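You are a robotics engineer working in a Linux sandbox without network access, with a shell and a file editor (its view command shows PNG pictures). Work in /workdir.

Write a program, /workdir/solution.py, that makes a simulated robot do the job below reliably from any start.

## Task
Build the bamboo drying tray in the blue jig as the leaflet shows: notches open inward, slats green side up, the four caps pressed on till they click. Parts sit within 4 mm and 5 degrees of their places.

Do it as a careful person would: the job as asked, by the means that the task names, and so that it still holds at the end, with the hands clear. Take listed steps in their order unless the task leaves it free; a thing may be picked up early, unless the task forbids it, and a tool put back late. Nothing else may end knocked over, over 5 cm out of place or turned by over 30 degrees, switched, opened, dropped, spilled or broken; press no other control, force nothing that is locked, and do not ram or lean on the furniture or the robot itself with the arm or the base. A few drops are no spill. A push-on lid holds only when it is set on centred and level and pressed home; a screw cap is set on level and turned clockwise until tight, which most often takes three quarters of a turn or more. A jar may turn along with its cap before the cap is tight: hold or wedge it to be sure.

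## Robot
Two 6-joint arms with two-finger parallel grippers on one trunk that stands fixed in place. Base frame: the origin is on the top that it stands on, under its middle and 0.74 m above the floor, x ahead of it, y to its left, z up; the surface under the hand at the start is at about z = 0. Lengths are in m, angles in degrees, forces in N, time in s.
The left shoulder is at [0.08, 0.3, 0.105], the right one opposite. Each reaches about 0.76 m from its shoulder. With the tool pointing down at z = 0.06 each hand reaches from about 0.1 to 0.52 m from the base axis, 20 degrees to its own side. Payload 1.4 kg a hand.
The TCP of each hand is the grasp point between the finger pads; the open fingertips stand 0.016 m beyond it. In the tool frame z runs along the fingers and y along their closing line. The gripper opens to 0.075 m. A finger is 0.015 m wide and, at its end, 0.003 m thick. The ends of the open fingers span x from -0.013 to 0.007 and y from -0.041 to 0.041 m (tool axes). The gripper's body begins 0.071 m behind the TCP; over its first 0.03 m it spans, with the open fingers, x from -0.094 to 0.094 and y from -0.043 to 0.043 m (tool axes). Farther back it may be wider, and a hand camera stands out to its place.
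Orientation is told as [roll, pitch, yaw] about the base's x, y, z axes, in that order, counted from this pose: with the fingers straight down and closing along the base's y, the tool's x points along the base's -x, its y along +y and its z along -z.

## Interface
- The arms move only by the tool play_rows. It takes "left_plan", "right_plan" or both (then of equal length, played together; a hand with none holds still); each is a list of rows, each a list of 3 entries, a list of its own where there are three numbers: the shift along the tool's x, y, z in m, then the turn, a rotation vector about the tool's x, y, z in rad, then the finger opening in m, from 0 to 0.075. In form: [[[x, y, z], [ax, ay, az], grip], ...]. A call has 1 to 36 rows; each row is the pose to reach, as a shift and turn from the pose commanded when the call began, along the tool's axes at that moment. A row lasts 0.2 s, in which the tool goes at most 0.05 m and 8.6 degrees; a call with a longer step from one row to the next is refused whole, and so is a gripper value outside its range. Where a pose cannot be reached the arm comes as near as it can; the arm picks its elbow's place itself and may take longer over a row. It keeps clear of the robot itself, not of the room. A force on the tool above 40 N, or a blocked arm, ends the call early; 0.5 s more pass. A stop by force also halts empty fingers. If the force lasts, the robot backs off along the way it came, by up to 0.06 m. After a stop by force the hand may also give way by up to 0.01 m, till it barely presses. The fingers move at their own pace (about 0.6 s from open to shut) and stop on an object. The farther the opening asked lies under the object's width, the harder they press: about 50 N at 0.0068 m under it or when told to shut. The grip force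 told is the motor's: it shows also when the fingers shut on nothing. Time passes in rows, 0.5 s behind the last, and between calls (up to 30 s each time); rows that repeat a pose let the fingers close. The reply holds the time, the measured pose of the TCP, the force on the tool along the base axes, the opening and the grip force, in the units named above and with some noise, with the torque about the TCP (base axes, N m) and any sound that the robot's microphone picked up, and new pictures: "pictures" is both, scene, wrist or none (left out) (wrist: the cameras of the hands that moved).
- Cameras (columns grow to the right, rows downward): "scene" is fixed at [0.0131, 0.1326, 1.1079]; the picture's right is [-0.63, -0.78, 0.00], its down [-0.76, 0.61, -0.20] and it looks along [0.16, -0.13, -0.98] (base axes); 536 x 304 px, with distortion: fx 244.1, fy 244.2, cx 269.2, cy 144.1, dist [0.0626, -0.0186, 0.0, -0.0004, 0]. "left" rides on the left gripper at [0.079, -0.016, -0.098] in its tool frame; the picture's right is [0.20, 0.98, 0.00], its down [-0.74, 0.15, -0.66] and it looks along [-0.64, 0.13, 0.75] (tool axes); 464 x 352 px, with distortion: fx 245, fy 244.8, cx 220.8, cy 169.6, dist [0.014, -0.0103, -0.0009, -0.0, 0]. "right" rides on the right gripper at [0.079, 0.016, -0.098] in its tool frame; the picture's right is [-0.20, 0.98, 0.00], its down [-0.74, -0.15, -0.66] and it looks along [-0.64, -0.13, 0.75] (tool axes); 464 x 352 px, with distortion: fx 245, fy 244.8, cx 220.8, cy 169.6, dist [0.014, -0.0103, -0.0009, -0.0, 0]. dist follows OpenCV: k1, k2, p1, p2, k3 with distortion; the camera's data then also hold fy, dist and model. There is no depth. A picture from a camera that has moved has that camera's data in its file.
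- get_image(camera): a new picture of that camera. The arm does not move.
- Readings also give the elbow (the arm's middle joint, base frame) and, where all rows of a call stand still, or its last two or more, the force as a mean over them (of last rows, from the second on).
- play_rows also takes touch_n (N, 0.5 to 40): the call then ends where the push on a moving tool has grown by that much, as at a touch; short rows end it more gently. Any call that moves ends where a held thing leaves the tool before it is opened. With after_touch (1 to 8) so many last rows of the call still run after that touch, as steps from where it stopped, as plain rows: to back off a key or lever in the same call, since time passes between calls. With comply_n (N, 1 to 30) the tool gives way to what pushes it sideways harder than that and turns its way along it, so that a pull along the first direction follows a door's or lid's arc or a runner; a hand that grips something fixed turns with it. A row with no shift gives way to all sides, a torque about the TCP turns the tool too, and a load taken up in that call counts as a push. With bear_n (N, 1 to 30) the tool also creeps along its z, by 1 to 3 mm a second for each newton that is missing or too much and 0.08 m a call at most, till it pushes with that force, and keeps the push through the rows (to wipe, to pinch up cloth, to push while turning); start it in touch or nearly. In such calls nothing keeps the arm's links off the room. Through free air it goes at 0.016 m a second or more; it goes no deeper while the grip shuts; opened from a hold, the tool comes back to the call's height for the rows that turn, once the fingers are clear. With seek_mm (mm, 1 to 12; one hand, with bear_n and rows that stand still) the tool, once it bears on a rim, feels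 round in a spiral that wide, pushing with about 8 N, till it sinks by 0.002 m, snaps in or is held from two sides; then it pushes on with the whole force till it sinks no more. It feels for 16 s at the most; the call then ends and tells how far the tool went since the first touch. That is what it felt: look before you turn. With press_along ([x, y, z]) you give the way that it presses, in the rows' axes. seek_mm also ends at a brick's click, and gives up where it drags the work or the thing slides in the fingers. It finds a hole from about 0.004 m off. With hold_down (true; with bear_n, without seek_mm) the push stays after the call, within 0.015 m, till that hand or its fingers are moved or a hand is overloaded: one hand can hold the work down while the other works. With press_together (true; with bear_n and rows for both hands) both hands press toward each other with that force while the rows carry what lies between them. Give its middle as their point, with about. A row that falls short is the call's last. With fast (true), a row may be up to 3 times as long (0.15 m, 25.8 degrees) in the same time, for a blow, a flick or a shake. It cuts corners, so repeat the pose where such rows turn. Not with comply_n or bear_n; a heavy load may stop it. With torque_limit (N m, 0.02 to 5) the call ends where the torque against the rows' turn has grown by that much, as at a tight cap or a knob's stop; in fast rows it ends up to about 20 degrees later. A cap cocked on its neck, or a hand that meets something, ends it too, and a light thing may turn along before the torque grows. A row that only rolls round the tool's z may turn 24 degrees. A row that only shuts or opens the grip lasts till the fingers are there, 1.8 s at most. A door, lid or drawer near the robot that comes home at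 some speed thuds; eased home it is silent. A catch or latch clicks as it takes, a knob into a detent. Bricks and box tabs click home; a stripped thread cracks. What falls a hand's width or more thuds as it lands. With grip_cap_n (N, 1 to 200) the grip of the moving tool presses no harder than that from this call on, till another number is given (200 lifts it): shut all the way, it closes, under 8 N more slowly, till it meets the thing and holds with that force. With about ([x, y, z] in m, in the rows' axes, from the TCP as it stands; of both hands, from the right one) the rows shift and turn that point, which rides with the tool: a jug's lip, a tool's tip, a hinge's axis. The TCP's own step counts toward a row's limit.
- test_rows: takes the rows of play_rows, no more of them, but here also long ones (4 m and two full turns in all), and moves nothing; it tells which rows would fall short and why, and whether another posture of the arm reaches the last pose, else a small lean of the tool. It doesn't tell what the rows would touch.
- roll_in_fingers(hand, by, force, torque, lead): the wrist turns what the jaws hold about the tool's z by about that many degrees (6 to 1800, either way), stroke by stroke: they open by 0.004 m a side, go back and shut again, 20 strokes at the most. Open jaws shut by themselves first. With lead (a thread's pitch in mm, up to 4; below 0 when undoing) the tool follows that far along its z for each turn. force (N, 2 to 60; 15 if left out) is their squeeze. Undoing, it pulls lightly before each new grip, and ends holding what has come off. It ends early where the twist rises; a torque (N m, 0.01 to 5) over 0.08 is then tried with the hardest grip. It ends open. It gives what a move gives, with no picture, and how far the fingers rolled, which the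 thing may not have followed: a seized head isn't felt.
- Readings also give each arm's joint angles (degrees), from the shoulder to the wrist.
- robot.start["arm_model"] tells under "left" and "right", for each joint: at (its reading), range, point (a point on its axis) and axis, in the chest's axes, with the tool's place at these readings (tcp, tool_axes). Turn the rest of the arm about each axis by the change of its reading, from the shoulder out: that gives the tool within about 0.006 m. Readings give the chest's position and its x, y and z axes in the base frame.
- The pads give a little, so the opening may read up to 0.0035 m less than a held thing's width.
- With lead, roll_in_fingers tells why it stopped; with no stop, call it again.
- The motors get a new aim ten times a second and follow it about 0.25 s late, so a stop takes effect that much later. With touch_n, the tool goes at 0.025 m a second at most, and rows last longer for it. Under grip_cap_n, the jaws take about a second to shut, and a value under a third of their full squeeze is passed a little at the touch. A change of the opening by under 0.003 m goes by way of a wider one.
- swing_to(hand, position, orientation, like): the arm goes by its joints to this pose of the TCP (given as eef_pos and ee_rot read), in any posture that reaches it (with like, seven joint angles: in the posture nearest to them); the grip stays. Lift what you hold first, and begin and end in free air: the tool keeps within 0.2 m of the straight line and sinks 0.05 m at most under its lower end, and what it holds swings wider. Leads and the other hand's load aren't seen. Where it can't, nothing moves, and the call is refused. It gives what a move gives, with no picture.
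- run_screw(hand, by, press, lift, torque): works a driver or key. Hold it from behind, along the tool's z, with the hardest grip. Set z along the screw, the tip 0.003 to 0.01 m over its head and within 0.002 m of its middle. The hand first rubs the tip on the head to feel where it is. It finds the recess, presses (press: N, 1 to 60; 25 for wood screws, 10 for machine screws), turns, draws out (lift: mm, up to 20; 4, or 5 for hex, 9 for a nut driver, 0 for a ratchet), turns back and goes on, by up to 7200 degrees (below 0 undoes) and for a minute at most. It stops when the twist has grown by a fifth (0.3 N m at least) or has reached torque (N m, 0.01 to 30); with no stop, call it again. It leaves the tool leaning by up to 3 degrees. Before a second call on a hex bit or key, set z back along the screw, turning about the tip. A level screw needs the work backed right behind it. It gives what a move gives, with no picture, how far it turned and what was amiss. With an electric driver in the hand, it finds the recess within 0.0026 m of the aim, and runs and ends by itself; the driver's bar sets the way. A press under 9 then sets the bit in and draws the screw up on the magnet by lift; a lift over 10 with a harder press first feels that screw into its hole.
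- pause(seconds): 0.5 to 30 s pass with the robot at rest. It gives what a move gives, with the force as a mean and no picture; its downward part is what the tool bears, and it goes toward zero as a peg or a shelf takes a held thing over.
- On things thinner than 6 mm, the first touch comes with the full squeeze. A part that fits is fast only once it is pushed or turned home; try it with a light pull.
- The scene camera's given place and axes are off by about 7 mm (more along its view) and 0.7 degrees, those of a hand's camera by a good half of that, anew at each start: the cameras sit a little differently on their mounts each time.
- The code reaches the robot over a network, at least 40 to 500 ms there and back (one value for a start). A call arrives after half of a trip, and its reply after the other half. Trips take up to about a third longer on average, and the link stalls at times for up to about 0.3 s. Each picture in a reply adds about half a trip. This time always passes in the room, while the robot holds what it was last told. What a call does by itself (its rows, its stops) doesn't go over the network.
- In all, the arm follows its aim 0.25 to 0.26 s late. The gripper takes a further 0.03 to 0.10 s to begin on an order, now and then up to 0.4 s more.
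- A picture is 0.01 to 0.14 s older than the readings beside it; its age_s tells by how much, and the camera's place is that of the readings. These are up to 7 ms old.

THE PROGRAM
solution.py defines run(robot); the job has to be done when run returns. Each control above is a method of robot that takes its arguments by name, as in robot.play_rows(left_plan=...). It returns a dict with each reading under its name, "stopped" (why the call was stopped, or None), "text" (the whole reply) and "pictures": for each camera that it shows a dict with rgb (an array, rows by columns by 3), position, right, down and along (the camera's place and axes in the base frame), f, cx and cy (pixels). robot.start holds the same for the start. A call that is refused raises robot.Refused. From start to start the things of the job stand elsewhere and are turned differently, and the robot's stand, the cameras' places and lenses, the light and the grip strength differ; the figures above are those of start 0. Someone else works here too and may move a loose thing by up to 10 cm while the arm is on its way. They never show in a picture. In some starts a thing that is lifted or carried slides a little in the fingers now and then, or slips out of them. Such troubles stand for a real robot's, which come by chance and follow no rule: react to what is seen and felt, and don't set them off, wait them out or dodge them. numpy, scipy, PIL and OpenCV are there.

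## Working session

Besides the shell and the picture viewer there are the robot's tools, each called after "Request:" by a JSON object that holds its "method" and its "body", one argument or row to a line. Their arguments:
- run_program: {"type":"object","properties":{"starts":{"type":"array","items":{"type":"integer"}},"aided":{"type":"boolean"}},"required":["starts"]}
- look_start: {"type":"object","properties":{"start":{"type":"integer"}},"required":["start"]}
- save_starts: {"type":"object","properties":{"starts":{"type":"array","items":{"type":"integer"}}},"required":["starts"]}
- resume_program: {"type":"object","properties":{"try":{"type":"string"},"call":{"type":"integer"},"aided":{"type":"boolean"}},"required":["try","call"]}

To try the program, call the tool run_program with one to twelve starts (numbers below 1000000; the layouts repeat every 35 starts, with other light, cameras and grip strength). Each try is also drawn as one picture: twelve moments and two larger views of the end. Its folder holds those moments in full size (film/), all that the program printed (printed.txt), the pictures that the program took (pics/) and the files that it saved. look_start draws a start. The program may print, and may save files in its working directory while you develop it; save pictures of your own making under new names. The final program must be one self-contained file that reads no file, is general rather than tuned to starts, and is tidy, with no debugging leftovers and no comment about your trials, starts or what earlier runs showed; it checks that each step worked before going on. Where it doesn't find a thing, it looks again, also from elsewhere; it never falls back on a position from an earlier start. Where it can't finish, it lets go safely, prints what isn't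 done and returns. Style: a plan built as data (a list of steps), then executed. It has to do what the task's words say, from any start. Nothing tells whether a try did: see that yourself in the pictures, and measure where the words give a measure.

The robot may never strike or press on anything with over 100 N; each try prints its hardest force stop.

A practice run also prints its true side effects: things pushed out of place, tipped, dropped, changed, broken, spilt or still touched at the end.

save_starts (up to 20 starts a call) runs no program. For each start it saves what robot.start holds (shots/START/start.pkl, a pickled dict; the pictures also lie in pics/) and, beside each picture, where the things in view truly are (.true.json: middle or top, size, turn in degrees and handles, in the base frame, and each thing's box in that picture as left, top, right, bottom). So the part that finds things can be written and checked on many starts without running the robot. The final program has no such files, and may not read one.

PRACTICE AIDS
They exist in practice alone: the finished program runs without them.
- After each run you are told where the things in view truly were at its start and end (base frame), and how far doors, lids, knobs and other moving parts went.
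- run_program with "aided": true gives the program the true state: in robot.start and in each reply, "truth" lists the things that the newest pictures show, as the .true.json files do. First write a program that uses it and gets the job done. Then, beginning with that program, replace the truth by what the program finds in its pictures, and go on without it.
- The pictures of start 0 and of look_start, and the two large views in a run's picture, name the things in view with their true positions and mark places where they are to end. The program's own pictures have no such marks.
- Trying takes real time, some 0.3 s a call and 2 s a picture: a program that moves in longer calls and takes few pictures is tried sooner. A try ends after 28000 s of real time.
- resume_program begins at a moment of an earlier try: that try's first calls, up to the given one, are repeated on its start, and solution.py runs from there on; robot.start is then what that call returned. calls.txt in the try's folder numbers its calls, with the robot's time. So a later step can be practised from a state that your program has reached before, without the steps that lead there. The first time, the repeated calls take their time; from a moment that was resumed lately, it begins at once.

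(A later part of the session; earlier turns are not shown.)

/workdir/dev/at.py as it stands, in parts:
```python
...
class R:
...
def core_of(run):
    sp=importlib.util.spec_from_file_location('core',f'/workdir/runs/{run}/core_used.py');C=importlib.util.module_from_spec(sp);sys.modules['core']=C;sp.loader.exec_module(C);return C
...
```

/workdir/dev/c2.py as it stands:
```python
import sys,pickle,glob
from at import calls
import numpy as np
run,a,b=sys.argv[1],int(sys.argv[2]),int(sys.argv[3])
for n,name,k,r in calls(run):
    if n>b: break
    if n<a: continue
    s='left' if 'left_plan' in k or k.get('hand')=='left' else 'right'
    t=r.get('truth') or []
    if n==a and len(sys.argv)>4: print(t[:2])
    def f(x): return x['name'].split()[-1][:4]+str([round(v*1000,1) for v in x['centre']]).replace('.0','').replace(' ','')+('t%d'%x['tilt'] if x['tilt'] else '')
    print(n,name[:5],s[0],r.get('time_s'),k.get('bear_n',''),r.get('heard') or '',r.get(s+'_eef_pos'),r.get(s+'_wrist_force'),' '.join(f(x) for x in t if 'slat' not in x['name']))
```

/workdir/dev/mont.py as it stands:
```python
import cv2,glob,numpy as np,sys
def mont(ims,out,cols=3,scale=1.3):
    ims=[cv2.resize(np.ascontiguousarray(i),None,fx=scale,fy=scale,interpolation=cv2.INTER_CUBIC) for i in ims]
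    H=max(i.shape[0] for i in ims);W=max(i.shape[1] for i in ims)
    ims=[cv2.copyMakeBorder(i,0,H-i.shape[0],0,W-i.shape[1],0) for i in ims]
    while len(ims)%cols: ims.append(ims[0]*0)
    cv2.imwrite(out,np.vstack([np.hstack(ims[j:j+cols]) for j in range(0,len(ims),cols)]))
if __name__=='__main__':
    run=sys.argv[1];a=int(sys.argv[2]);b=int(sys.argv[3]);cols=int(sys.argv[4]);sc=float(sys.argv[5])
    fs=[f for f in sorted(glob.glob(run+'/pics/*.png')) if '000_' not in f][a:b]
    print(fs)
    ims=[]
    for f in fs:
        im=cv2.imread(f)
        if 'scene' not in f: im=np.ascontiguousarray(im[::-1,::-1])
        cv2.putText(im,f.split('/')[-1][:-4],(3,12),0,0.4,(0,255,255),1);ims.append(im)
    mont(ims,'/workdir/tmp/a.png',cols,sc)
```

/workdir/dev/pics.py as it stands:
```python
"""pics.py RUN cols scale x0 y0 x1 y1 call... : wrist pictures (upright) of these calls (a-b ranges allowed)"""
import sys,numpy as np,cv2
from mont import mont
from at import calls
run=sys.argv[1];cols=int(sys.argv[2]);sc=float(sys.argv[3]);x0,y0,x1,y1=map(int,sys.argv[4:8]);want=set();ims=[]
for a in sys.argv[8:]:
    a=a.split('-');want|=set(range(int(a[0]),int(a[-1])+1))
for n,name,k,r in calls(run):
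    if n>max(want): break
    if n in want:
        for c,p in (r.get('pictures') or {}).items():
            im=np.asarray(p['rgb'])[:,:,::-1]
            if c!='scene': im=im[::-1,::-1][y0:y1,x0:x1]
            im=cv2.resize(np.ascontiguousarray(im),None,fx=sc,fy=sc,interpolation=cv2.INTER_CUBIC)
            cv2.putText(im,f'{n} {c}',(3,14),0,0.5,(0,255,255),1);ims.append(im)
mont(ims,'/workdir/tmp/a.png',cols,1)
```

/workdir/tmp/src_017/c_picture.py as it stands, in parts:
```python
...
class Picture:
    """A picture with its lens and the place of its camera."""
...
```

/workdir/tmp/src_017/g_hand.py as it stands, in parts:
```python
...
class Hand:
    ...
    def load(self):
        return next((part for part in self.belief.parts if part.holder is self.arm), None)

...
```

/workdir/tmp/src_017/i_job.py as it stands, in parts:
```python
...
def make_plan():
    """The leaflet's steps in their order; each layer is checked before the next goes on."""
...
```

View /workdir/tmp/a.png

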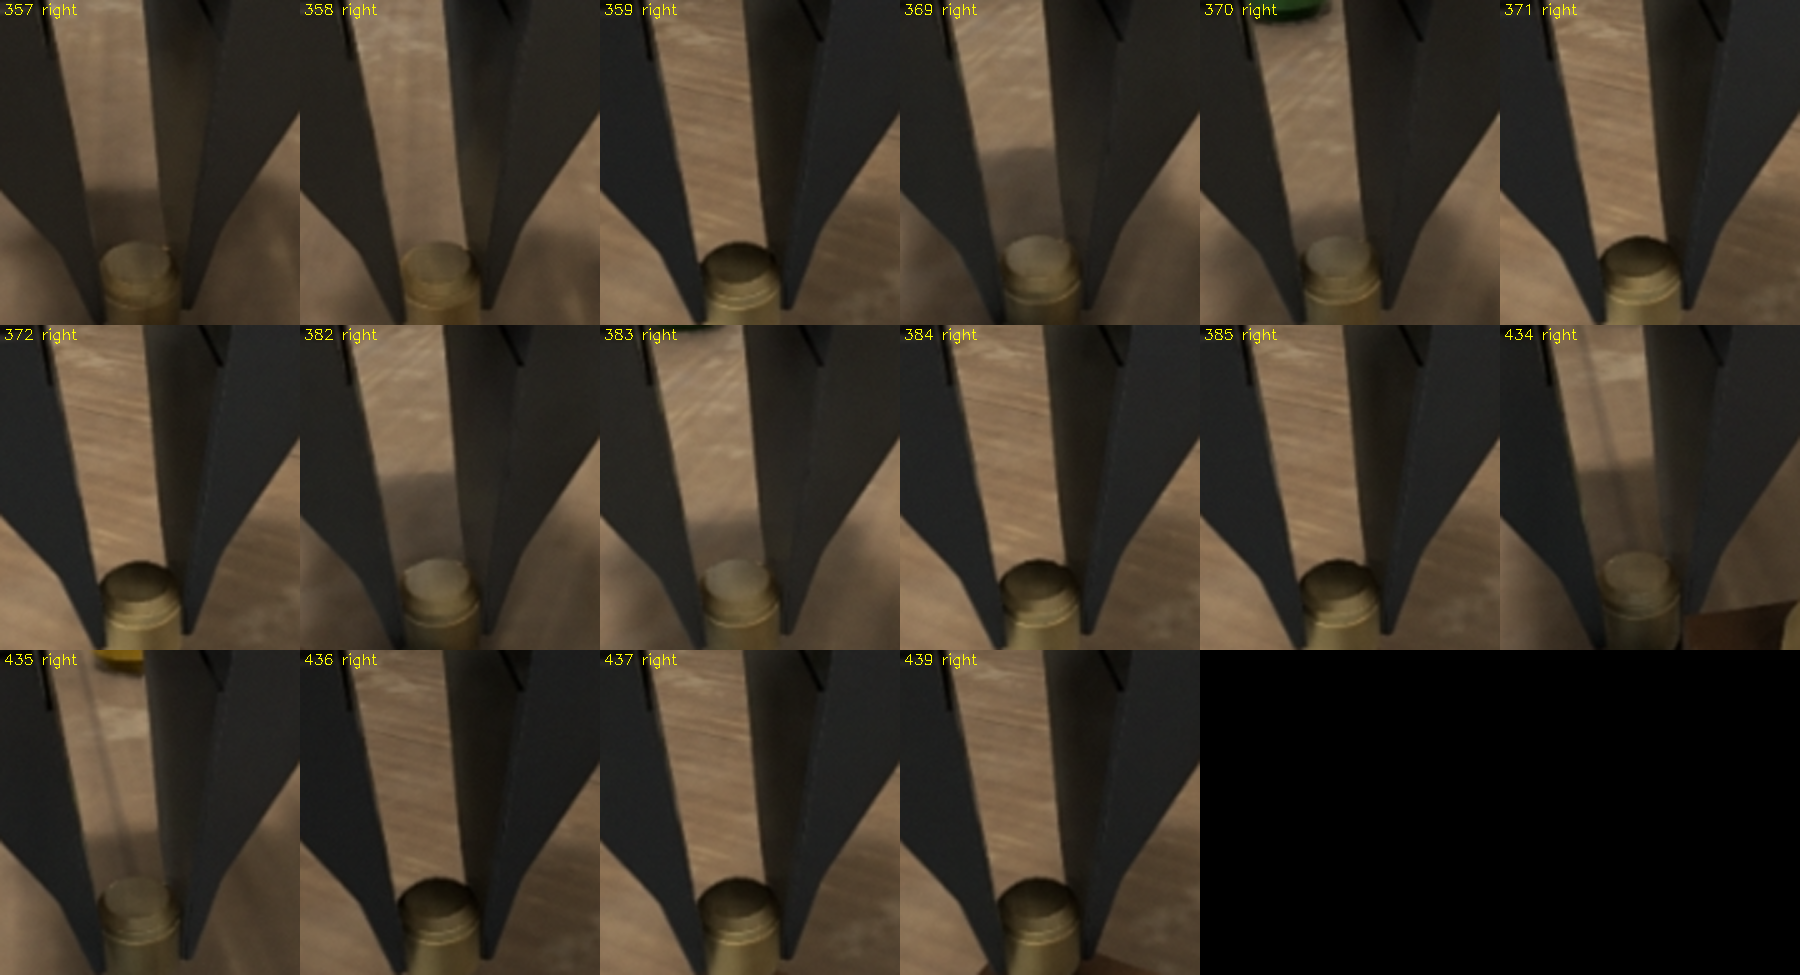

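```bash
cd /workdir/dev; cat > p1.py <<'EOF'
import sys,pickle,glob,os
from at import *
for run in sys.argv[1:]:
    C=core_of(run);C.log=lambda *a,**k:None
    fn=glob.glob(f'/workdir/runs/{run}/ckpt_20_*')[0];n0=int(os.path.basename(fn).split('_')[2][4:]);r=R(run,n0,99999)
    class U(pickle.Unpickler):
        def persistent_load(s,i): return r if i=='R' else C.FORMS[i[0]][i[1]]
    out=[];orig=C.Picture.moved_since
    def ms(self,earlier,pixel):
        v=orig(self,earlier,pixel)
        cut=lambda p:C.cv2.getRectSubPix(p.image,(91,111),tuple(map(float,pixel)))
        out.append((r.n,cut(earlier),cut(self),bool(v)));return v
    C.Picture.moved_since=ms
    try: U(open(fn,'rb')).load().run(C.make_plan()[20:])
    except (End,StopIteration,AssertionError,RuntimeError) as e: print(run,repr(e))
    pickle.dump(out,open(f'/workdir/tmp/patch_{run}.pkl','wb'));print(run,len(out),flush=True)
EOF
(python3 p1.py 017_start55 017_start45 017_start62 017_start38 > /workdir/tmp/p1a.txt 2>&1 &); (python3 p1.py 017_start43 017_start54 017_start60 017_start48 > /workdir/tmp/p1b.txt 2>&1 &)
cd ..; grep -v "settle\|try \|look \|trial\|STOP" runs/017_start35/log.txt | awk '$1>=80 && $1<135' | cut -c1-200
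```

```text
  81    383   509|   result True [[0.7, 0.6, -0.0], [-0.1, 0.6, -0.0]]
  81    383   509| STEP 5 fit the rail at x = -0.072, y = +0.000 of the jig
  81    383   511| fit the rail at x = -0.072, y = +0.000 of the jig: fit right cost 7.5 form 0 tilt 0 at 0.116 opening 0.035 from [ 0.05  -0.209  0.   ]
  83    394   523|    ends [0.64 0.52]
  84    398   528|   at grasp [ 1.5  0.3  1.3  0.2 -0.3 -0.1]
  85    400   531|   width 0.0213
  86    403   537|    in hand [ 0.1 -0.2 -0.3  0.1 -0.2  0.1]
  88    413   559|    in hand [ 0.   0.   0.1 -0.   0.  -0. ]
  88    413   559|   steady None
  89    419   571|    in hand [-0. -0.  0.  0. -0. -0.]
  89    419   571|   miss [[-1.1, -1.5, -2.1], [-0.3, -1.5, -0.1]]
  90    424   580|   miss [[-0.4, -1.7, -2.1], [-0.6, -1.7, -0.1]]
  91    428   587|   miss [[0.4, -0.3, -1.8], [-0.2, -0.3, -0.5]]
  92    432   599|    in hand [ 0.  -0.1 -0.   0.  -0.   0. ]
  92    432   599|   down 32 [[2.3, 1.6, 44.8], [2.3, 1.6, 42.1]]
  93    437   610|    in hand [-0.  0.  0.  0. -0. -0.]
  93    437   610|   miss [[-2.5, 0.3, -2.0], [-1.1, 0.4, -1.5]]
  94    442   619|   miss [[0.3, 0.4, -0.1], [0.1, 0.4, -0.2]]
  95    446   629|    in hand [ 0. -0. -0.  0. -0. -0.]
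  95    446   629|   down 32 [[3.0, 1.0, 44.4], [3.1, 1.0, 41.8]]
  96    451   641|    in hand [-0.   0.   0.1  0.  -0.  -0. ]
  96    451   641|   miss [[-2.0, -0.5, -0.7], [-1.6, -0.5, -0.6]]
  97    456   649|   miss [[0.2, -0.2, -0.2], [-0.0, -0.2, -0.1]]
  98    460   658|    in hand [ 0.  0. -0.  0. -0. -0.]
  98    460   658|   down 32 [[3.5, 0.9, 44.7], [3.0, 1.0, 41.7]]
  99    465   670|    in hand [-0.  0.  0.  0. -0. -0.]
  99    465   670|   miss [[-2.6, 0.9, -0.4], [-1.1, 0.9, -0.3]]
 100    470   679|   miss [[0.1, 0.3, 1.0], [0.1, 0.3, 0.2]]
 101    474   690|    in hand [ 0.  0. -0.  0. -0. -0.]
 101    474   690|   down 32 [[4.2, 0.6, 43.9], [3.0, 0.6, 41.8]]
 104    486   712| PRINT While trying to fit the rail at x = -0.072, y = +0.000 of the jig: the right arm was stopped: stopped in row 35 (right hand): the held thing left the tool; the commanded pose 
 105    488   714| PRINT While trying to fit the rail at x = -0.072, y = +0.000 of the jig: the rail has slipped out of the fingers
```

```bash
cd /workdir/dev; python3 c2.py 017_start35 81 106 | cut -c1-330; python3 pics.py 017_start35 3 1.3 0 0 464 352 83 86 88 92 95 101
```

```text
81 play_ r 382.9   [0.2796, -0.1169, 0.1098] [2.4, 0.9, 0.9] batt[230,28,40] rail[281,-314,9] batt[233,-236,40] rail[304,-104,35] stri[351,-470,5] cap[434,-200,10] cap[396,-35,10]
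82 play_ r 388.9   [0.3988, -0.3115, 0.0636] [-1.6, 0.1, 1.6] batt[230,28,40] rail[281,-314,9] stri[182,-397,5] batt[233,-236,40] rail[304,-104,35] stri[351,-470,5] cap[434,-200,10]
83 play_ r 393.6   [0.3975, -0.3126, 0.0382] [0.4, -0.4, 0.7] batt[230,28,40] rail[281,-314,9] stri[182,-397,5] batt[233,-236,40] rail[304,-104,35] stri[351,-470,5] cap[434,-200,10]
84 play_ r 398.4   [0.3975, -0.312, 0.0188] [1.1, -0.3, 1.1] batt[230,28,40] rail[281,-314,9] stri[182,-397,5] batt[233,-236,40] rail[304,-104,35] stri[351,-470,5] cap[434,-200,10]
85 play_ r 400.1   [0.3975, -0.3122, 0.0187] [1.7, -0.1, -0.1] batt[230,28,40] rail[281,-314,9] stri[182,-397,5] batt[233,-236,40] rail[304,-104,35] stri[351,-470,5] cap[434,-200,10]
86 play_ r 402.6   [0.3988, -0.312, 0.0374] [0.1, 0.1, -2.7] batt[230,28,40] rail[282,-314,28] stri[182,-397,5] batt[233,-236,40] rail[304,-104,35] stri[351,-470,5] cap[434,-200,10]
87 play_ r 411.6   [0.1719, -0.222, 0.1058] [3.2, -2.8, 0.6] batt[230,28,40] rail[166,-105,98] stri[182,-397,5] batt[233,-236,40] rail[304,-104,35] stri[351,-470,5] cap[434,-200,10]
88 play_ r 413.2   [0.161, -0.2245, 0.1001] [1.5, 0.1, 0.9] batt[230,28,40] rail[161,-107,91] stri[182,-397,5] batt[233,-236,40] rail[304,-104,35] stri[351,-470,5] cap[434,-200,10]
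89 play_ r 418.9   [0.1601, -0.2242, 0.0854] [-0.1, -1.0, -0.4] batt[230,28,40] rail[160,-107,77] stri[182,-397,5] batt[233,-236,40] rail[304,-104,35] stri[351,-470,5] cap[434,-200,10]
90 play_ r 423.9   [0.1599, -0.2244, 0.0854] [-0.7, -0.6, -0.1] batt[230,27,40] rail[160,-107,77] stri[182,-397,5] batt[233,-236,40] rail[304,-104,35] stri[351,-470,5] cap[434,-200,10]
91 play_ r 427.8   [0.1604, -0.2231, 0.0852] [-0.6, -0.4, -1.7] batt[230,27,40] rail[161,-106,77] stri[182,-397,5] batt[233,-236,40] rail[304,-104,35] stri[351,-470,5] cap[434,-200,10]
92 play_ r 431.7   [0.1617, -0.2213, 0.0829] [0.1, -1.5, 8.0] batt[230,27,40] rail[161,-104,78]t1 stri[182,-397,5] batt[233,-236,39]t1 rail[304,-104,35] stri[351,-470,5] cap[434,-200,10]
93 play_ r 436.8   [0.1594, -0.2227, 0.084] [-0.4, 0.0, -1.0] batt[230,27,40] rail[159,-105,76]t1 stri[182,-397,5] batt[233,-236,40] rail[304,-104,35] stri[351,-470,5] cap[434,-200,10]
94 play_ r 441.8   [0.1608, -0.2226, 0.0853] [0.2, -1.6, -1.3] batt[230,27,40] rail[161,-105,77] stri[182,-397,5] batt[233,-236,40] rail[304,-104,35] stri[351,-470,5] cap[434,-200,10]
95 play_ r 445.6   [0.1623, -0.222, 0.0828] [0.6, 0.7, 8.4] batt[230,27,40] rail[162,-105,78]t1 stri[182,-397,5] batt[233,-236,39] rail[304,-104,35] stri[351,-470,5] cap[434,-200,10]
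96 play_ r 450.8   [0.1589, -0.2233, 0.0852] [0.1, -1.0, -0.7] batt[230,27,40] rail[159,-106,77]t1 stri[182,-397,5] batt[233,-237,40] rail[304,-104,35] stri[351,-470,5] cap[434,-200,10]
97 play_ r 455.9   [0.1605, -0.223, 0.0856] [0.7, -2.0, -1.9] batt[230,27,40] rail[161,-106,78] stri[182,-397,5] batt[233,-237,40] rail[304,-104,35] stri[351,-470,5] cap[434,-200,10]
98 play_ r 459.8   [0.1621, -0.2219, 0.0829] [-1.6, -2.2, 8.1] batt[230,27,40] rail[162,-105,78]t2 stri[182,-397,5] batt[233,-236,39] rail[304,-104,35] stri[351,-470,5] cap[434,-200,10]
99 play_ r 465.2   [0.1593, -0.2222, 0.0855] [-0.2, 0.6, -1.3] batt[230,27,40] rail[159,-105,77] stri[182,-397,5] batt[233,-236,40] rail[304,-104,35] stri[351,-470,5] cap[434,-200,10]
100 play_ r 470.5   [0.1605, -0.2227, 0.0859] [-0.6, 0.6, -1.5] batt[230,27,40] rail[161,-105,78] stri[182,-397,5] batt[233,-236,40] rail[304,-104,35] stri[351,-470,5] cap[434,-200,10]
101 play_ r 474.3   [0.1622, -0.2222, 0.0829] [-0.7, -2.1, 8.3] batt[230,27,40] rail[162,-105,77]t1 stri[182,-397,5] batt[233,-236,39] rail[304,-104,35] stri[351,-470,5] cap[434,-200,10]
102 play_ r 477.1   [0.1623, -0.2222, 0.0829] [-1.2, -1.8, 7.7] batt[230,27,40] rail[163,-105,77]t1 stri[182,-397,5] batt[233,-236,39] rail[304,-104,35] stri[351,-470,5] cap[434,-200,10]
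103 play_ r 485.6   [0.3541, -0.1729, 0.1057] [0.6, 0.0, 1.3] batt[230,27,40] rail[189,-185,59]t176 stri[182,-397,5] batt[233,-236,40] rail[304,-104,35] stri[351,-470,5] cap[434,-200,10]
104 swing r 486.5   [0.3539, -0.1729, 0.1057] [1.0, -0.1, 0.4] batt[230,27,40] rail[189,-185,59]t176 stri[182,-397,5] batt[233,-236,40] rail[304,-104,35] stri[351,-470,5] cap[434,-200,10]
105 play_ r 487.9   [0.3551, -0.1722, 0.1054] [-0.3, 0.5, 0.1] batt[230,27,40] rail[189,-185,59]t176 stri[182,-397,5] batt[233,-236,40] rail[304,-104,35] stri[351,-470,5] cap[434,-200,10]
106 play_ r 491.8   [0.4472, -0.4132, 0.1134] [-5.2, 0.1, -2.3] batt[230,27,40] rail[189,-185,59]t176 stri[182,-397,5] batt[233,-236,40] rail[304,-104,35] stri[351,-470,5] cap[434,-200,10]
```

View /workdir/tmp/a.png

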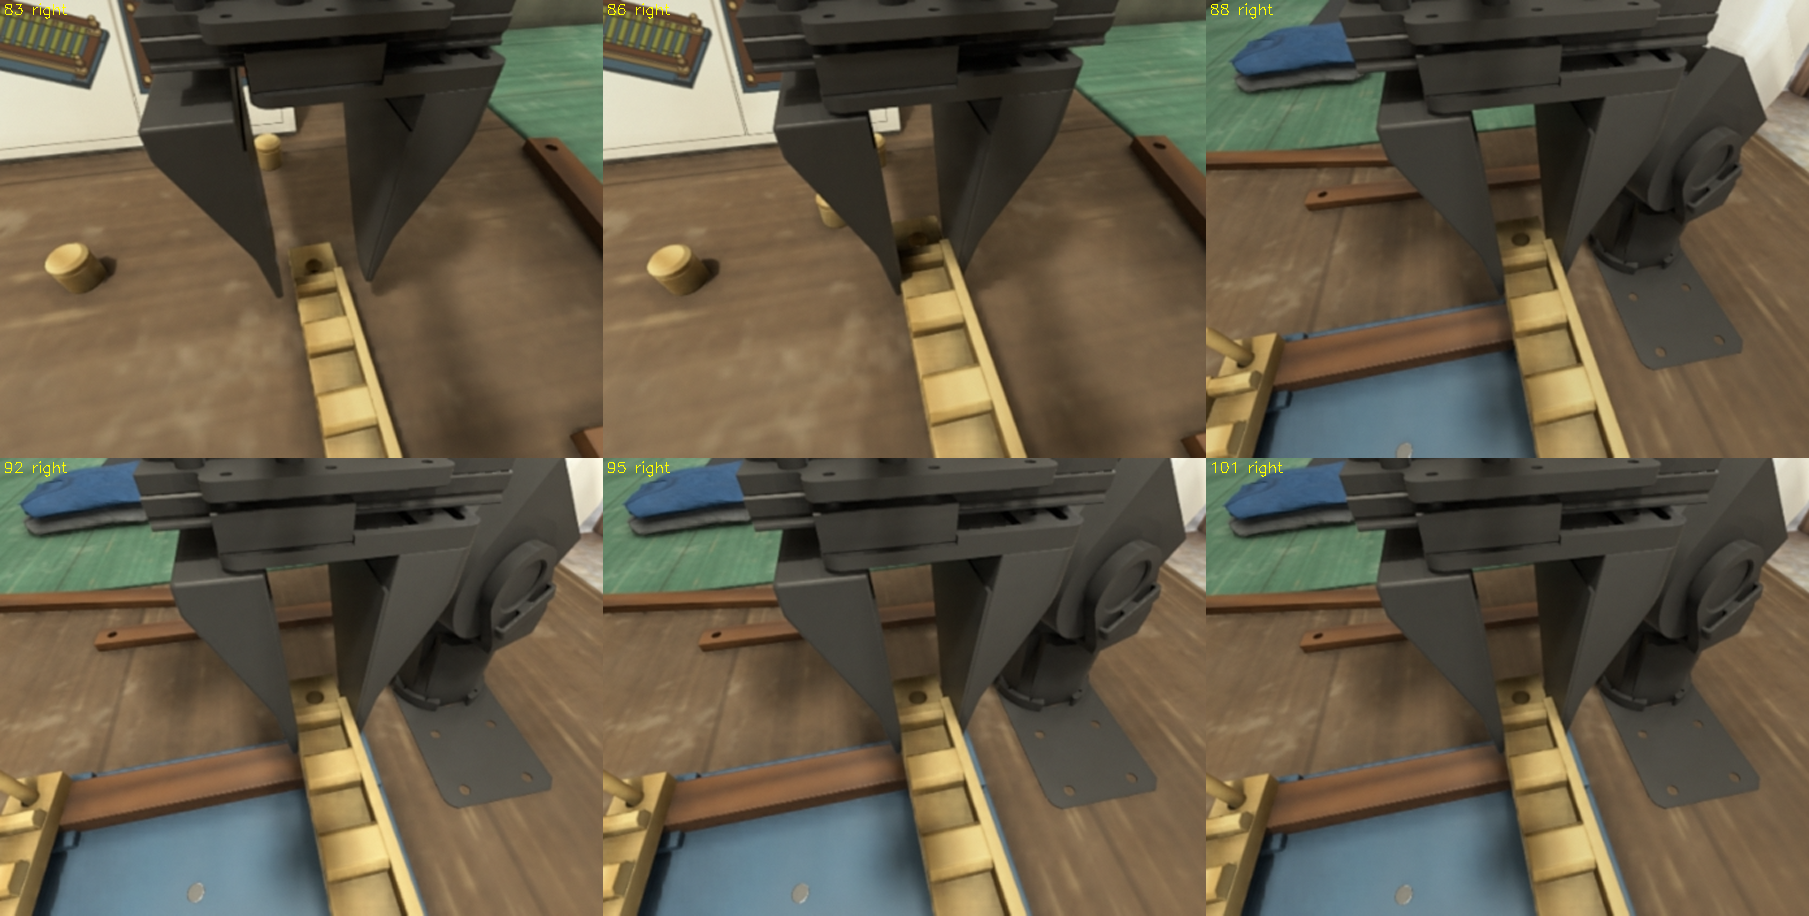

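```bash
cd /workdir; for r in runs/017_* runs/013_*; do echo == $r; grep -h "fit the \(rail\|strip\).*: fit\|down 32\|down 12 " $r/log.txt | awk '/: fit/{printf "\n%s %s %s %s cost %s tilt %s at %s :",$1,$6,$10,$20,$22,$26,$28} /down/{gsub(/[\[\],]/,""); printf " (%s %s)",$8,$11}'; echo; done; cat tmp/p1?.txt
```

```text
== runs/017_start35

64 rail +0.072, 2.5 cost 0 tilt -0.004 at 0.035 : (31.8 32.1)
81 rail -0.072, 7.5 cost 0 tilt 0.116 at 0.035 : (44.8 42.1) (44.4 41.8) (44.7 41.7) (43.9 41.8)
445 rail -0.072, 0.5 cost 0 tilt -0.075 at 0.035 :
447 rail -0.072, 3.7 cost 0 tilt 0.019 at 0.035 : (34.8 41.1) (35.0 41.2) (33.5 31.4)
== runs/017_start38

78 rail +0.072, 0.9 cost 0 tilt -0.091 at 0.035 : (32.4 32.7)
94 rail -0.072, 0.5 cost 0 tilt -0.075 at 0.035 : (33.2 32.4)
293 strip +0.072, 0.7 cost 0 tilt -0.093 at 0.035 : (13.3 12.6)
310 strip -0.072, 0.7 cost 0 tilt 0.091 at 0.035 : (12.8 12.7)
== runs/017_start40

== runs/017_start43

77 rail +0.072, 0.4 cost 0 tilt -0.075 at 0.035 : (33.5 32.9)
93 rail -0.072, 2.8 cost 0 tilt 0.019 at 0.035 :
108 rail -0.072, 2.8 cost 0 tilt 0.019 at 0.035 :
164 rail -0.072, 3.8 cost 0 tilt -0.019 at 0.035 :
167 rail -0.072, 0.7 cost 0 tilt 0.091 at 0.035 : (32.0 32.6)
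326 strip +0.072, 0.6 cost 0 tilt 0.076 at 0.035 : (13.5 13.6)
342 strip -0.072, 0.6 cost 0 tilt -0.076 at 0.035 : (12.2 12.4)
== runs/017_start45

75 rail +0.072, 0.5 cost 0 tilt -0.075 at 0.035 : (34.4 33.6)
93 rail -0.072, 2.6 cost 0 tilt 0.019 at 0.035 : (31.8 33.2)
374 strip +0.072, 0.6 cost 0 tilt -0.076 at 0.035 : (12.2 12.1)
389 strip -0.072, 0.6 cost 0 tilt -0.076 at 0.035 : (13.2 13.0)
== runs/017_start48

76 rail +0.072, 0.4 cost 0 tilt -0.075 at 0.035 : (34.3 33.7)
106 rail -0.072, 0.6 cost 0 tilt 0.075 at 0.035 : (34.2 33.3)
286 strip +0.072, 1.2 cost 0 tilt -0.089 at 0.035 : (13.2 13.9)
300 strip -0.072, 2.2 cost 0 tilt -0.089 at 0.035 : (14.1 14.5)
== runs/017_start54

84 rail +0.072, 0.4 cost 0 tilt -0.075 at 0.035 : (34.0 33.9)
100 rail -0.072, 3.3 cost 0 tilt -0.019 at 0.035 : (33.7 32.4)
398 strip +0.072, 0.6 cost 0 tilt -0.076 at 0.035 : (14.0 13.9)
414 strip -0.072, 0.6 cost 0 tilt 0.076 at 0.035 : (12.7 12.6)
== runs/017_start55

67 rail +0.072, 0.4 cost 0 tilt -0.075 at 0.035 : (31.9 31.3)
83 rail -0.072, 2.6 cost 0 tilt 0.019 at 0.035 : (32.6 32.2)
260 strip +0.072, 0.6 cost 0 tilt -0.076 at 0.035 : (20.4 22.2) (14.5 14.3)
280 strip -0.072, 0.8 cost 0 tilt 0.094 at 0.035 : (13.0 12.3)
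== runs/017_start60

64 rail +0.072, 0.9 cost 0 tilt -0.075 at 0.035 : (33.9 33.9)
91 rail -0.072, 0.4 cost 0 tilt 0.075 at 0.035 : (31.9 32.5)
261 strip +0.072, 0.6 cost 0 tilt -0.076 at 0.035 : (13.7 14.3)
276 strip -0.072, 0.6 cost 0 tilt 0.076 at 0.035 : (12.2 12.0)
== runs/017_start62

75 rail +0.072, 0.4 cost 0 tilt -0.075 at 0.035 : (32.3 31.6)
101 rail -0.072, 0.5 cost 0 tilt 0.075 at 0.035 : (33.8 32.5)
318 strip +0.072, 0.6 cost 0 tilt -0.076 at 0.035 : (14.7 15.3)
333 strip -0.072, 2.5 cost 0 tilt -0.017 at 0.035 : (20.3 20.5) (17.3 28.5)
352 strip -0.072, 0.8 cost 0 tilt 0.091 at 0.035 :
353 strip -0.072, 0.7 cost 0 tilt -0.091 at 0.035 :
355 strip -0.072, 0.7 cost 0 tilt 0.091 at 0.035 : (14.2 13.4)
== runs/013_start1

67 rail +0.072, 0.4 cost 0 tilt -0.075 at 0.035 : (32.5 32.2)
95 rail -0.072, 0.4 cost 0 tilt -0.075 at 0.035 : (33.6 40.2) (32.6 33.5)
404 strip +0.072, 1.0 cost 0 tilt -0.091 at 0.035 : (13.8 12.7)
421 strip -0.072, 1.2 cost 0 tilt 0.089 at 0.035 : (11.4 11.7)
== runs/013_start10

63 rail +0.072, 0.5 cost 0 tilt -0.075 at 0.035 : (33.5 32.5)
82 rail -0.072, 2.6 cost 0 tilt 0.019 at 0.035 : (34.1 40.9) (34.3 40.6) (35.5 40.6) (33.4 32.8)
346 strip +0.072, 0.6 cost 0 tilt -0.076 at 0.035 : (13.6 13.7)
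362 strip -0.072, 0.6 cost 0 tilt -0.076 at 0.035 : (13.8 13.9)
== runs/013_start13

78 rail +0.072, 0.4 cost 0 tilt -0.075 at 0.035 : (33.3 33.7)
106 rail -0.072, 0.6 cost 0 tilt 0.075 at 0.035 : (33.9 33.2)
311 strip +0.072, 1.2 cost 0 tilt -0.089 at 0.035 : (11.4 10.2)
326 strip -0.072, 2.2 cost 0 tilt -0.089 at 0.035 : (13.5 13.6)
== runs/013_start20

66 rail +0.072, 0.4 cost 0 tilt -0.075 at 0.035 : (32.2 31.0)
80 rail -0.072, 2.6 cost 0 tilt 0.019 at 0.035 : (31.7 31.7)
286 strip +0.072, 0.6 cost 0 tilt -0.076 at 0.035 : (13.2 13.0)
300 strip -0.072, 0.8 cost 0 tilt 0.094 at 0.035 : (12.9 12.6)
== runs/013_start25

71 rail +0.072, 0.9 cost 0 tilt -0.075 at 0.035 : (32.1 31.9)
98 rail -0.072, 0.4 cost 0 tilt 0.075 at 0.035 : (33.1 32.4)
420 strip +0.072, 0.6 cost 0 tilt 0.076 at 0.035 : (13.6 13.1)
436 strip -0.072, 0.6 cost 0 tilt -0.076 at 0.035 : (12.0 12.0)
== runs/013_start3

73 rail +0.072, 0.9 cost 0 tilt -0.091 at 0.035 : (33.5 33.5)
89 rail -0.072, 0.5 cost 0 tilt -0.075 at 0.035 : (32.8 32.4)
262 strip +0.072, 0.7 cost 0 tilt -0.093 at 0.035 : (20.3 20.0) (14.5 14.8)
283 strip -0.072, 0.7 cost 0 tilt 0.091 at 0.035 : (14.6 12.7)
== runs/013_start31

69 rail +0.072, 0.4 cost 0 tilt -0.075 at 0.035 : (32.1 31.9)
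85 rail -0.072, 2.6 cost 0 tilt 0.019 at 0.035 :
98 rail -0.072, 0.4 cost 0 tilt 0.075 at 0.035 : (32.4 32.8)
308 strip +0.072, 0.6 cost 0 tilt -0.076 at 0.035 : (20.9 22.3) (13.5 13.5)
327 strip -0.072, 0.6 cost 0 tilt -0.076 at 0.035 : (13.2 13.1)
== runs/013_start5

69 rail +0.072, 2.1 cost 0 tilt -0.089 at 0.035 : (33.7 33.8)
96 rail -0.072, 0.7 cost 0 tilt 0.091 at 0.035 : (32.2 32.2)
267 strip +0.072, 0.6 cost 0 tilt 0.076 at 0.035 : (14.5 13.8)
283 strip -0.072, 1.8 cost 0 tilt -0.089 at 0.035 : (13.0 13.7) (13.3 14.4) (15.2 20.4) (15.7 19.6) (13.9 14.0)
While trying to fit the cap at x = -0.072, y = -0.132 of the jig: the cap did not click
While trying to fit the cap at x = -0.072, y = -0.132 of the jig: the cap did not click
Not done: no click was heard at the step to fit the cap at x = -0.072, y = -0.132 of the jig
While trying to fit the cap at x = -0.072, y = +0.132 of the jig: the cap did not click
While trying to fit the cap at x = -0.072, y = +0.132 of the jig: the cap did not click
Not done: no click was heard at the step to fit the cap at x = -0.072, y = +0.132 of the jig
017_start43 48
```

```bash
cd /workdir; grep -v "settle\|try \|look \|STOP" runs/017_start35/log.txt | awk '$1>=105 && $1<460' | awk '/trial/{ if ($8>0.25) print; next} {print}' | cut -c1-170 | head -150
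```

```text
 105    488   714| PRINT While trying to fit the rail at x = -0.072, y = +0.000 of the jig: the rail has slipped out of the fingers
 112    516   780|   trial rail 3 0.23 [-0.083  0.01  -0.   ] -177 1
 112    516   780|   trial rail 2 0.22 [-0.09   0.024  0.   ] 6 1
 112    516   780|   trial rail 3 0.21 [-0.09   0.024  0.   ] 8 1
 112    516   780|   trial rail 1 0.19 [-0.09   0.024  0.   ] -174 1
 112    516   780|   trial rail 3 0.17 [-0.094 -0.018  0.012] -172 1
 112    516   780|   trial rail 3 0.13 [-0.094 -0.018  0.012] 8 1
 112    516   780|   trial rail 2 0.13 [-0.092 -0.018  0.012] 8 1
 112    516   780|   trial rail 2 0.11 [-0.092 -0.018  0.012] -172 1
 112    516   780|   trial rail 1 0.11 [-0.092 -0.018  0.012] 8 1
 112    516   780|   trial rail 3 0.1 [-0.046 -0.063  0.029] 179 1
 112    516   780|   trial rail 3 0.09 [-0.046 -0.064  0.031] -1 1
 112    516   780|   trial rail 0 0.09 [-0.09   0.024  0.   ] -172 1
 112    516   780|   trial rail 2 0.08 [-0.041 -0.063  0.022] 1 1
 112    516   780|   trial rail 0 0.08 [-0.044 -0.062  0.025] -2 1
 112    516   780|   trial rail 0 0.08 [-0.218 -0.032  0.   ] 28 1
 112    516   780|   trial rail 2 0.07 [-0.04  -0.06   0.026] 180 1
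 112    516   780|   trial rail 1 0.07 [-0.092 -0.018  0.   ] 8 1
 112    516   780|   trial rail 1 0.07 [ 0.462 -0.258  0.   ] 110 1
 112    516   780|   trial rail 0 0.07 [-0.094 -0.018  0.012] -172 1
 112    516   780|   trial rail 2 0.06 [-0.092 -0.018  0.   ] 8 1
 112    516   780|   trial rail 0 0.06 [-0.044 -0.062  0.025] 178 1
 112    516   780|   trial rail 1 0.06 [-0.04  -0.06   0.026] 0 1
 112    516   780|   trial rail 0 0.05 [-0.09   0.024  0.   ] 8 1
 112    516   780|   trial rail 1 0.05 [-0.092 -0.018  0.012] -172 1
 112    516   780|   trial rail 1 0.05 [-0.04  -0.06   0.026] 180 1
 112    516   780|   trial rail 2 0.05 [ 0.462 -0.258  0.   ] 110 1
 112    516   780|   trial rail 2 0.04 [-0.092 -0.018  0.   ] -172 1
 112    516   780|   trial rail 0 0.03 [-0.218 -0.032  0.   ] -152 1
 112    516   780|   trial rail 0 0.03 [-0.218 -0.06   0.   ] 42 1
 112    516   780|   trial rail 2 0.03 [ 0.462 -0.258  0.   ] -70 1
 112    516   780|   trial rail 0 0.01 [-0.094 -0.018  0.012] 8 1
 112    516   780|   trial rail 0 -0.0 [-0.218 -0.06   0.   ] -138 1
 112    516   780|   trial rail 3 -0.0 [-0.218 -0.032  0.   ] 28 1
 112    516   780|   trial rail 3 -0.0 [-0.218 -0.06   0.   ] 42 1
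 112    516   780|   trial rail 1 -0.01 [-0.092 -0.018  0.   ] -172 1
 112    516   780|   trial rail 1 -0.01 [ 0.462 -0.258  0.   ] -70 1
 112    516   780|   trial rail 1 -0.01 [-0.168 -0.048  0.   ] 24 1
 112    516   780|   trial rail 2 -0.02 [-0.168 -0.048  0.   ] -156 1
 112    516   780|   trial rail 2 -0.02 [-0.168 -0.048  0.008] 24 1
 112    516   780|   trial rail 2 -0.03 [-0.168 -0.048  0.   ] 24 1
 112    516   780|   trial rail 0 -0.04 [-0.218 -0.032  0.006] 28 1
 112    516   780|   trial rail 3 -0.04 [-0.218 -0.032  0.   ] -152 1
 112    516   780|   trial rail 1 -0.05 [-0.168 -0.048  0.008] -156 1
 112    516   780|   trial rail 2 -0.06 [-0.04   0.114  0.   ] 102 1
 112    516   780|   trial rail 1 -0.06 [-0.168 -0.048  0.   ] -156 1
 112    516   780|   trial rail 1 -0.07 [-0.04   0.114  0.   ] -78 1
 112    516   780|   trial rail 3 -0.07 [-0.218 -0.06   0.   ] -138 1
 112    516   780|   trial rail 2 -0.07 [-0.04   0.114  0.   ] -78 1
 112    516   780|   trial rail 2 -0.07 [-0.196 -0.028  0.   ] 38 1
 112    516   780|   trial rail 2 -0.07 [-0.09   0.024  0.   ] -174 1
 112    516   780|   trial rail 1 -0.08 [-0.168 -0.048  0.008] 24 1
 112    516   780|   trial rail 0 -0.08 [-0.04   0.114  0.   ] -78 1
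 112    516   780|   trial rail 3 -0.08 [-0.04   0.114  0.   ] 102 1
 112    516   780|   trial rail 0 -0.08 [-0.002  0.086  0.   ] -80 1
 112    516   780|   trial rail 2 -0.09 [-0.168 -0.048  0.008] -156 1
 112    516   780|   trial rail 2 -0.09 [-0.196 -0.028  0.   ] -142 1
 112    516   780|   trial rail 0 -0.09 [-0.218 -0.032  0.006] -152 1
 112    516   780|   trial rail 3 -0.09 [-0.04   0.114  0.   ] -78 1
 112    516   780|   trial rail 1 -0.09 [-0.196 -0.028  0.   ] -142 1
 112    516   780|   trial rail 1 -0.1 [-0.09   0.024  0.   ] 6 1
 112    516   780|   trial rail 0 -0.1 [-0.024  0.034  0.021] -66 1
 112    516   780|   trial rail 1 -0.1 [-0.196 -0.028  0.   ] 38 1
 112    516   780|   trial rail 0 -0.1 [-0.04   0.114  0.   ] 102 1
 112    516   780|   trial rail 2 -0.1 [0.002 0.086 0.   ] -82 1
 112    516   780|   trial rail 1 -0.1 [-0.04   0.114  0.   ] 102 1
 112    516   780|   trial rail 2 -0.1 [0.002 0.086 0.   ] 98 1
 112    516   780|   trial rail 0 -0.11 [-0.002  0.086  0.   ] 100 1
 112    516   780|   trial rail 0 -0.11 [-0.024  0.034  0.021] 114 1
 112    516   780|   trial rail 1 -0.11 [0.002 0.086 0.   ] -82 1
 112    516   780|   trial rail 1 -0.12 [0.002 0.086 0.   ] 98 1
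 112    516   780|   trial rail 3 -0.13 [-0.002  0.086  0.   ] 100 1
 112    516   780|   trial rail 3 -0.13 [-0.002  0.086  0.   ] -80 1
 112    516   780|   trial rail 3 -0.14 [-0.024  0.034  0.021] -66 1
 112    516   780|   trial rail 2 -0.14 [-0.078  0.078  0.   ] -68 1
 112    516   780|   trial rail 3 -0.14 [-0.024  0.034  0.021] 114 1
 112    516   780|   trial rail 0 -0.14 [-0.078  0.078  0.017] -68 1
 112    516   780|   trial rail 1 -0.14 [-0.078  0.078  0.   ] -68 1
 112    516   780|   trial rail 1 -0.15 [-0.092  0.098  0.   ] 146 1
 112    516   780|   trial rail 0 -0.15 [-0.078  0.078  0.017] 112 1
 112    516   780|   trial rail 3 -0.15 [-0.218 -0.032  0.006] -152 1
 112    516   780|   trial rail 3 -0.15 [-0.218 -0.032  0.006] 28 1
 112    516   780|   trial rail 2 -0.16 [-0.092  0.098  0.   ] -34 1
 112    516   780|   trial rail 1 -0.16 [-0.078  0.078  0.   ] 112 1
 112    516   780|   trial rail 2 -0.16 [-0.078  0.078  0.   ] 112 1
 112    516   780|   trial rail 1 -0.17 [-0.078  0.078  0.017] -68 1
 112    516   780|   trial rail 2 -0.17 [-0.092  0.098  0.   ] 146 1
 112    516   780|   trial rail 2 -0.17 [-0.078  0.078  0.017] 112 1
 112    516   780|   trial rail 2 -0.18 [-0.078  0.078  0.017] -68 1
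 112    516   780|   trial rail 1 -0.18 [-0.092  0.098  0.   ] -34 1
 112    516   780|   trial rail 1 -0.18 [-0.078  0.078  0.017] 112 1
 112    516   780|   trial rail 3 -0.18 [-0.078  0.078  0.017] -68 1
 112    516   780|   trial rail 3 -0.19 [-0.078  0.078  0.017] 112 1
 112    516   780|   trial rail 0 -0.2 [ 0.101 -0.176  0.005] 81 1
 112    516   780|   trial rail 2 -0.2 [-0.122  0.048  0.   ] -30 1
 112    516   780|   trial rail 1 -0.21 [-0.122  0.048  0.   ] 150 1
 112    516   780|   trial rail 1 -0.22 [-0.122  0.048  0.   ] -30 1
 112    516   780|   trial rail 2 -0.22 [-0.122  0.048  0.   ] 150 1
 122    588   923|   trial rail 1 0.2 [-0.074 -0.08   0.023] 8 1
 122    588   923|   trial rail 2 0.19 [-0.074 -0.08   0.023] 8 1
 122    588   923|   trial rail 1 0.18 [-0.074 -0.08   0.023] -172 1
 122    588   923|   trial rail 2 0.16 [-0.074 -0.08   0.023] -172 1
 122    588   923|   trial rail 2 0.16 [-0.083 -0.082  0.025] 6 1
 122    588   923|   trial rail 0 0.06 [-0.232 -0.46   0.   ] 78 1
 122    588   923|   trial rail 1 0.06 [-0.23  -0.456  0.   ] 78 1
 122    588   923|   trial rail 2 0.05 [-0.23  -0.456  0.   ] 78 1
 122    588   923|   trial rail 2 0.05 [-0.072  0.26   0.   ] 90 1
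 122    588   923|   trial rail 2 0.05 [-0.272 -0.446  0.   ] 52 1
 122    588   923|   trial rail 3 0.05 [-0.272 -0.446  0.   ] 52 1
 122    588   923|   trial rail 2 0.05 [-0.144 -0.072  0.   ] -174 1
 122    588   923|   trial rail 3 0.04 [-0.232 -0.46   0.   ] -102 1
 122    588   923|   trial rail 3 0.04 [-0.232 -0.46   0.   ] 78 1
 122    588   923|   trial rail 1 0.04 [-0.23  -0.456  0.   ] -102 1
 122    588   923|   trial rail 2 0.04 [-0.23  -0.456  0.   ] -102 1
 122    588   923|   trial rail 3 0.04 [-0.272 -0.446  0.   ] -128 1
 122    588   923|   trial rail 1 0.04 [-0.272 -0.446  0.   ] -128 1
 122    588   923|   trial rail 1 0.03 [-0.144 -0.072  0.   ] 6 1
 122    588   923|   trial rail 1 0.03 [-0.092 -0.078  0.012] 8 1
 122    588   923|   trial rail 0 0.02 [-0.272 -0.446  0.   ] -128 1
 122    588   923|   trial rail 1 0.02 [-0.092 -0.078  0.   ] 8 1
 122    588   923|   trial rail 0 0.02 [-0.272 -0.446  0.   ] 52 1
 122    588   923|   trial rail 2 0.01 [-0.272 -0.446  0.   ] -128 1
 122    588   923|   trial rail 3 0.01 [-0.144 -0.078  0.   ] -172 1
 122    588   923|   trial rail 0 0.01 [-0.232 -0.46   0.   ] -102 1
 122    588   923|   trial rail 2 0.01 [-0.092 -0.078  0.012] -172 1
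 122    588   923|   trial rail 1 0.0 [-0.272 -0.446  0.   ] 52 1
 122    588   923|   trial rail 0 0.0 [-0.144 -0.078  0.   ] 8 1
 122    588   923|   trial rail 3 0.0 [-0.144 -0.078  0.   ] 8 1
 122    588   923|   trial rail 3 -0.01 [-0.094 -0.077  0.015] 8 1
 122    588   923|   trial rail 0 -0.01 [-0.144 -0.078  0.   ] -172 1
 122    588   923|   trial rail 1 -0.01 [-0.092 -0.078  0.   ] -172 1
 122    588   923|   trial rail 0 -0.01 [-0.092 -0.078  0.012] -172 1
 122    588   923|   trial rail 3 -0.02 [-0.092 -0.078  0.012] -172 1
 122    588   923|   trial rail 0 -0.02 [-0.092 -0.078  0.012] 8 1
 122    588   923|   trial rail 1 -0.03 [-0.072  0.26   0.   ] -90 1
 122    588   923|   trial rail 1 -0.03 [-0.072  0.26   0.   ] 90 1
 122    588   923|   trial rail 1 -0.04 [-0.092 -0.078  0.012] -172 1
 122    588   923|   trial rail 2 -0.04 [-0.144 -0.072  0.   ] 6 1
 122    588   923|   trial rail 1 -0.05 [-0.144 -0.072  0.   ] -174 1
 122    588   923|   trial rail 2 -0.06 [-0.092 -0.078  0.   ] 8 1
 122    588   923|   trial rail 1 -0.06 [-0.034  0.344  0.   ] 70 1
 122    588   923|   trial rail 1 -0.06 [-0.034  0.344  0.006] -110 1
 122    588   923|   trial rail 2 -0.06 [-0.072  0.26   0.   ] -90 1
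 122    588   923|   trial rail 2 -0.07 [-0.034  0.344  0.006] -110 1
 122    588   923|   trial rail 0 -0.08 [-0.192 -0.164  0.   ] 50 1
 122    588   923|   trial rail 2 -0.08 [0.28  0.236 0.   ] 164 1
 122    588   923|   trial rail 2 -0.08 [-0.034  0.344  0.   ] -110 1
 122    588   923|   trial rail 2 -0.09 [-0.092 -0.078  0.   ] -172 1
 122    588   923|   trial rail 1 -0.09 [0.28  0.236 0.   ] -16 1
 122    588   923|   trial rail 1 -0.09 [0.28  0.236 0.006] -16 1
```

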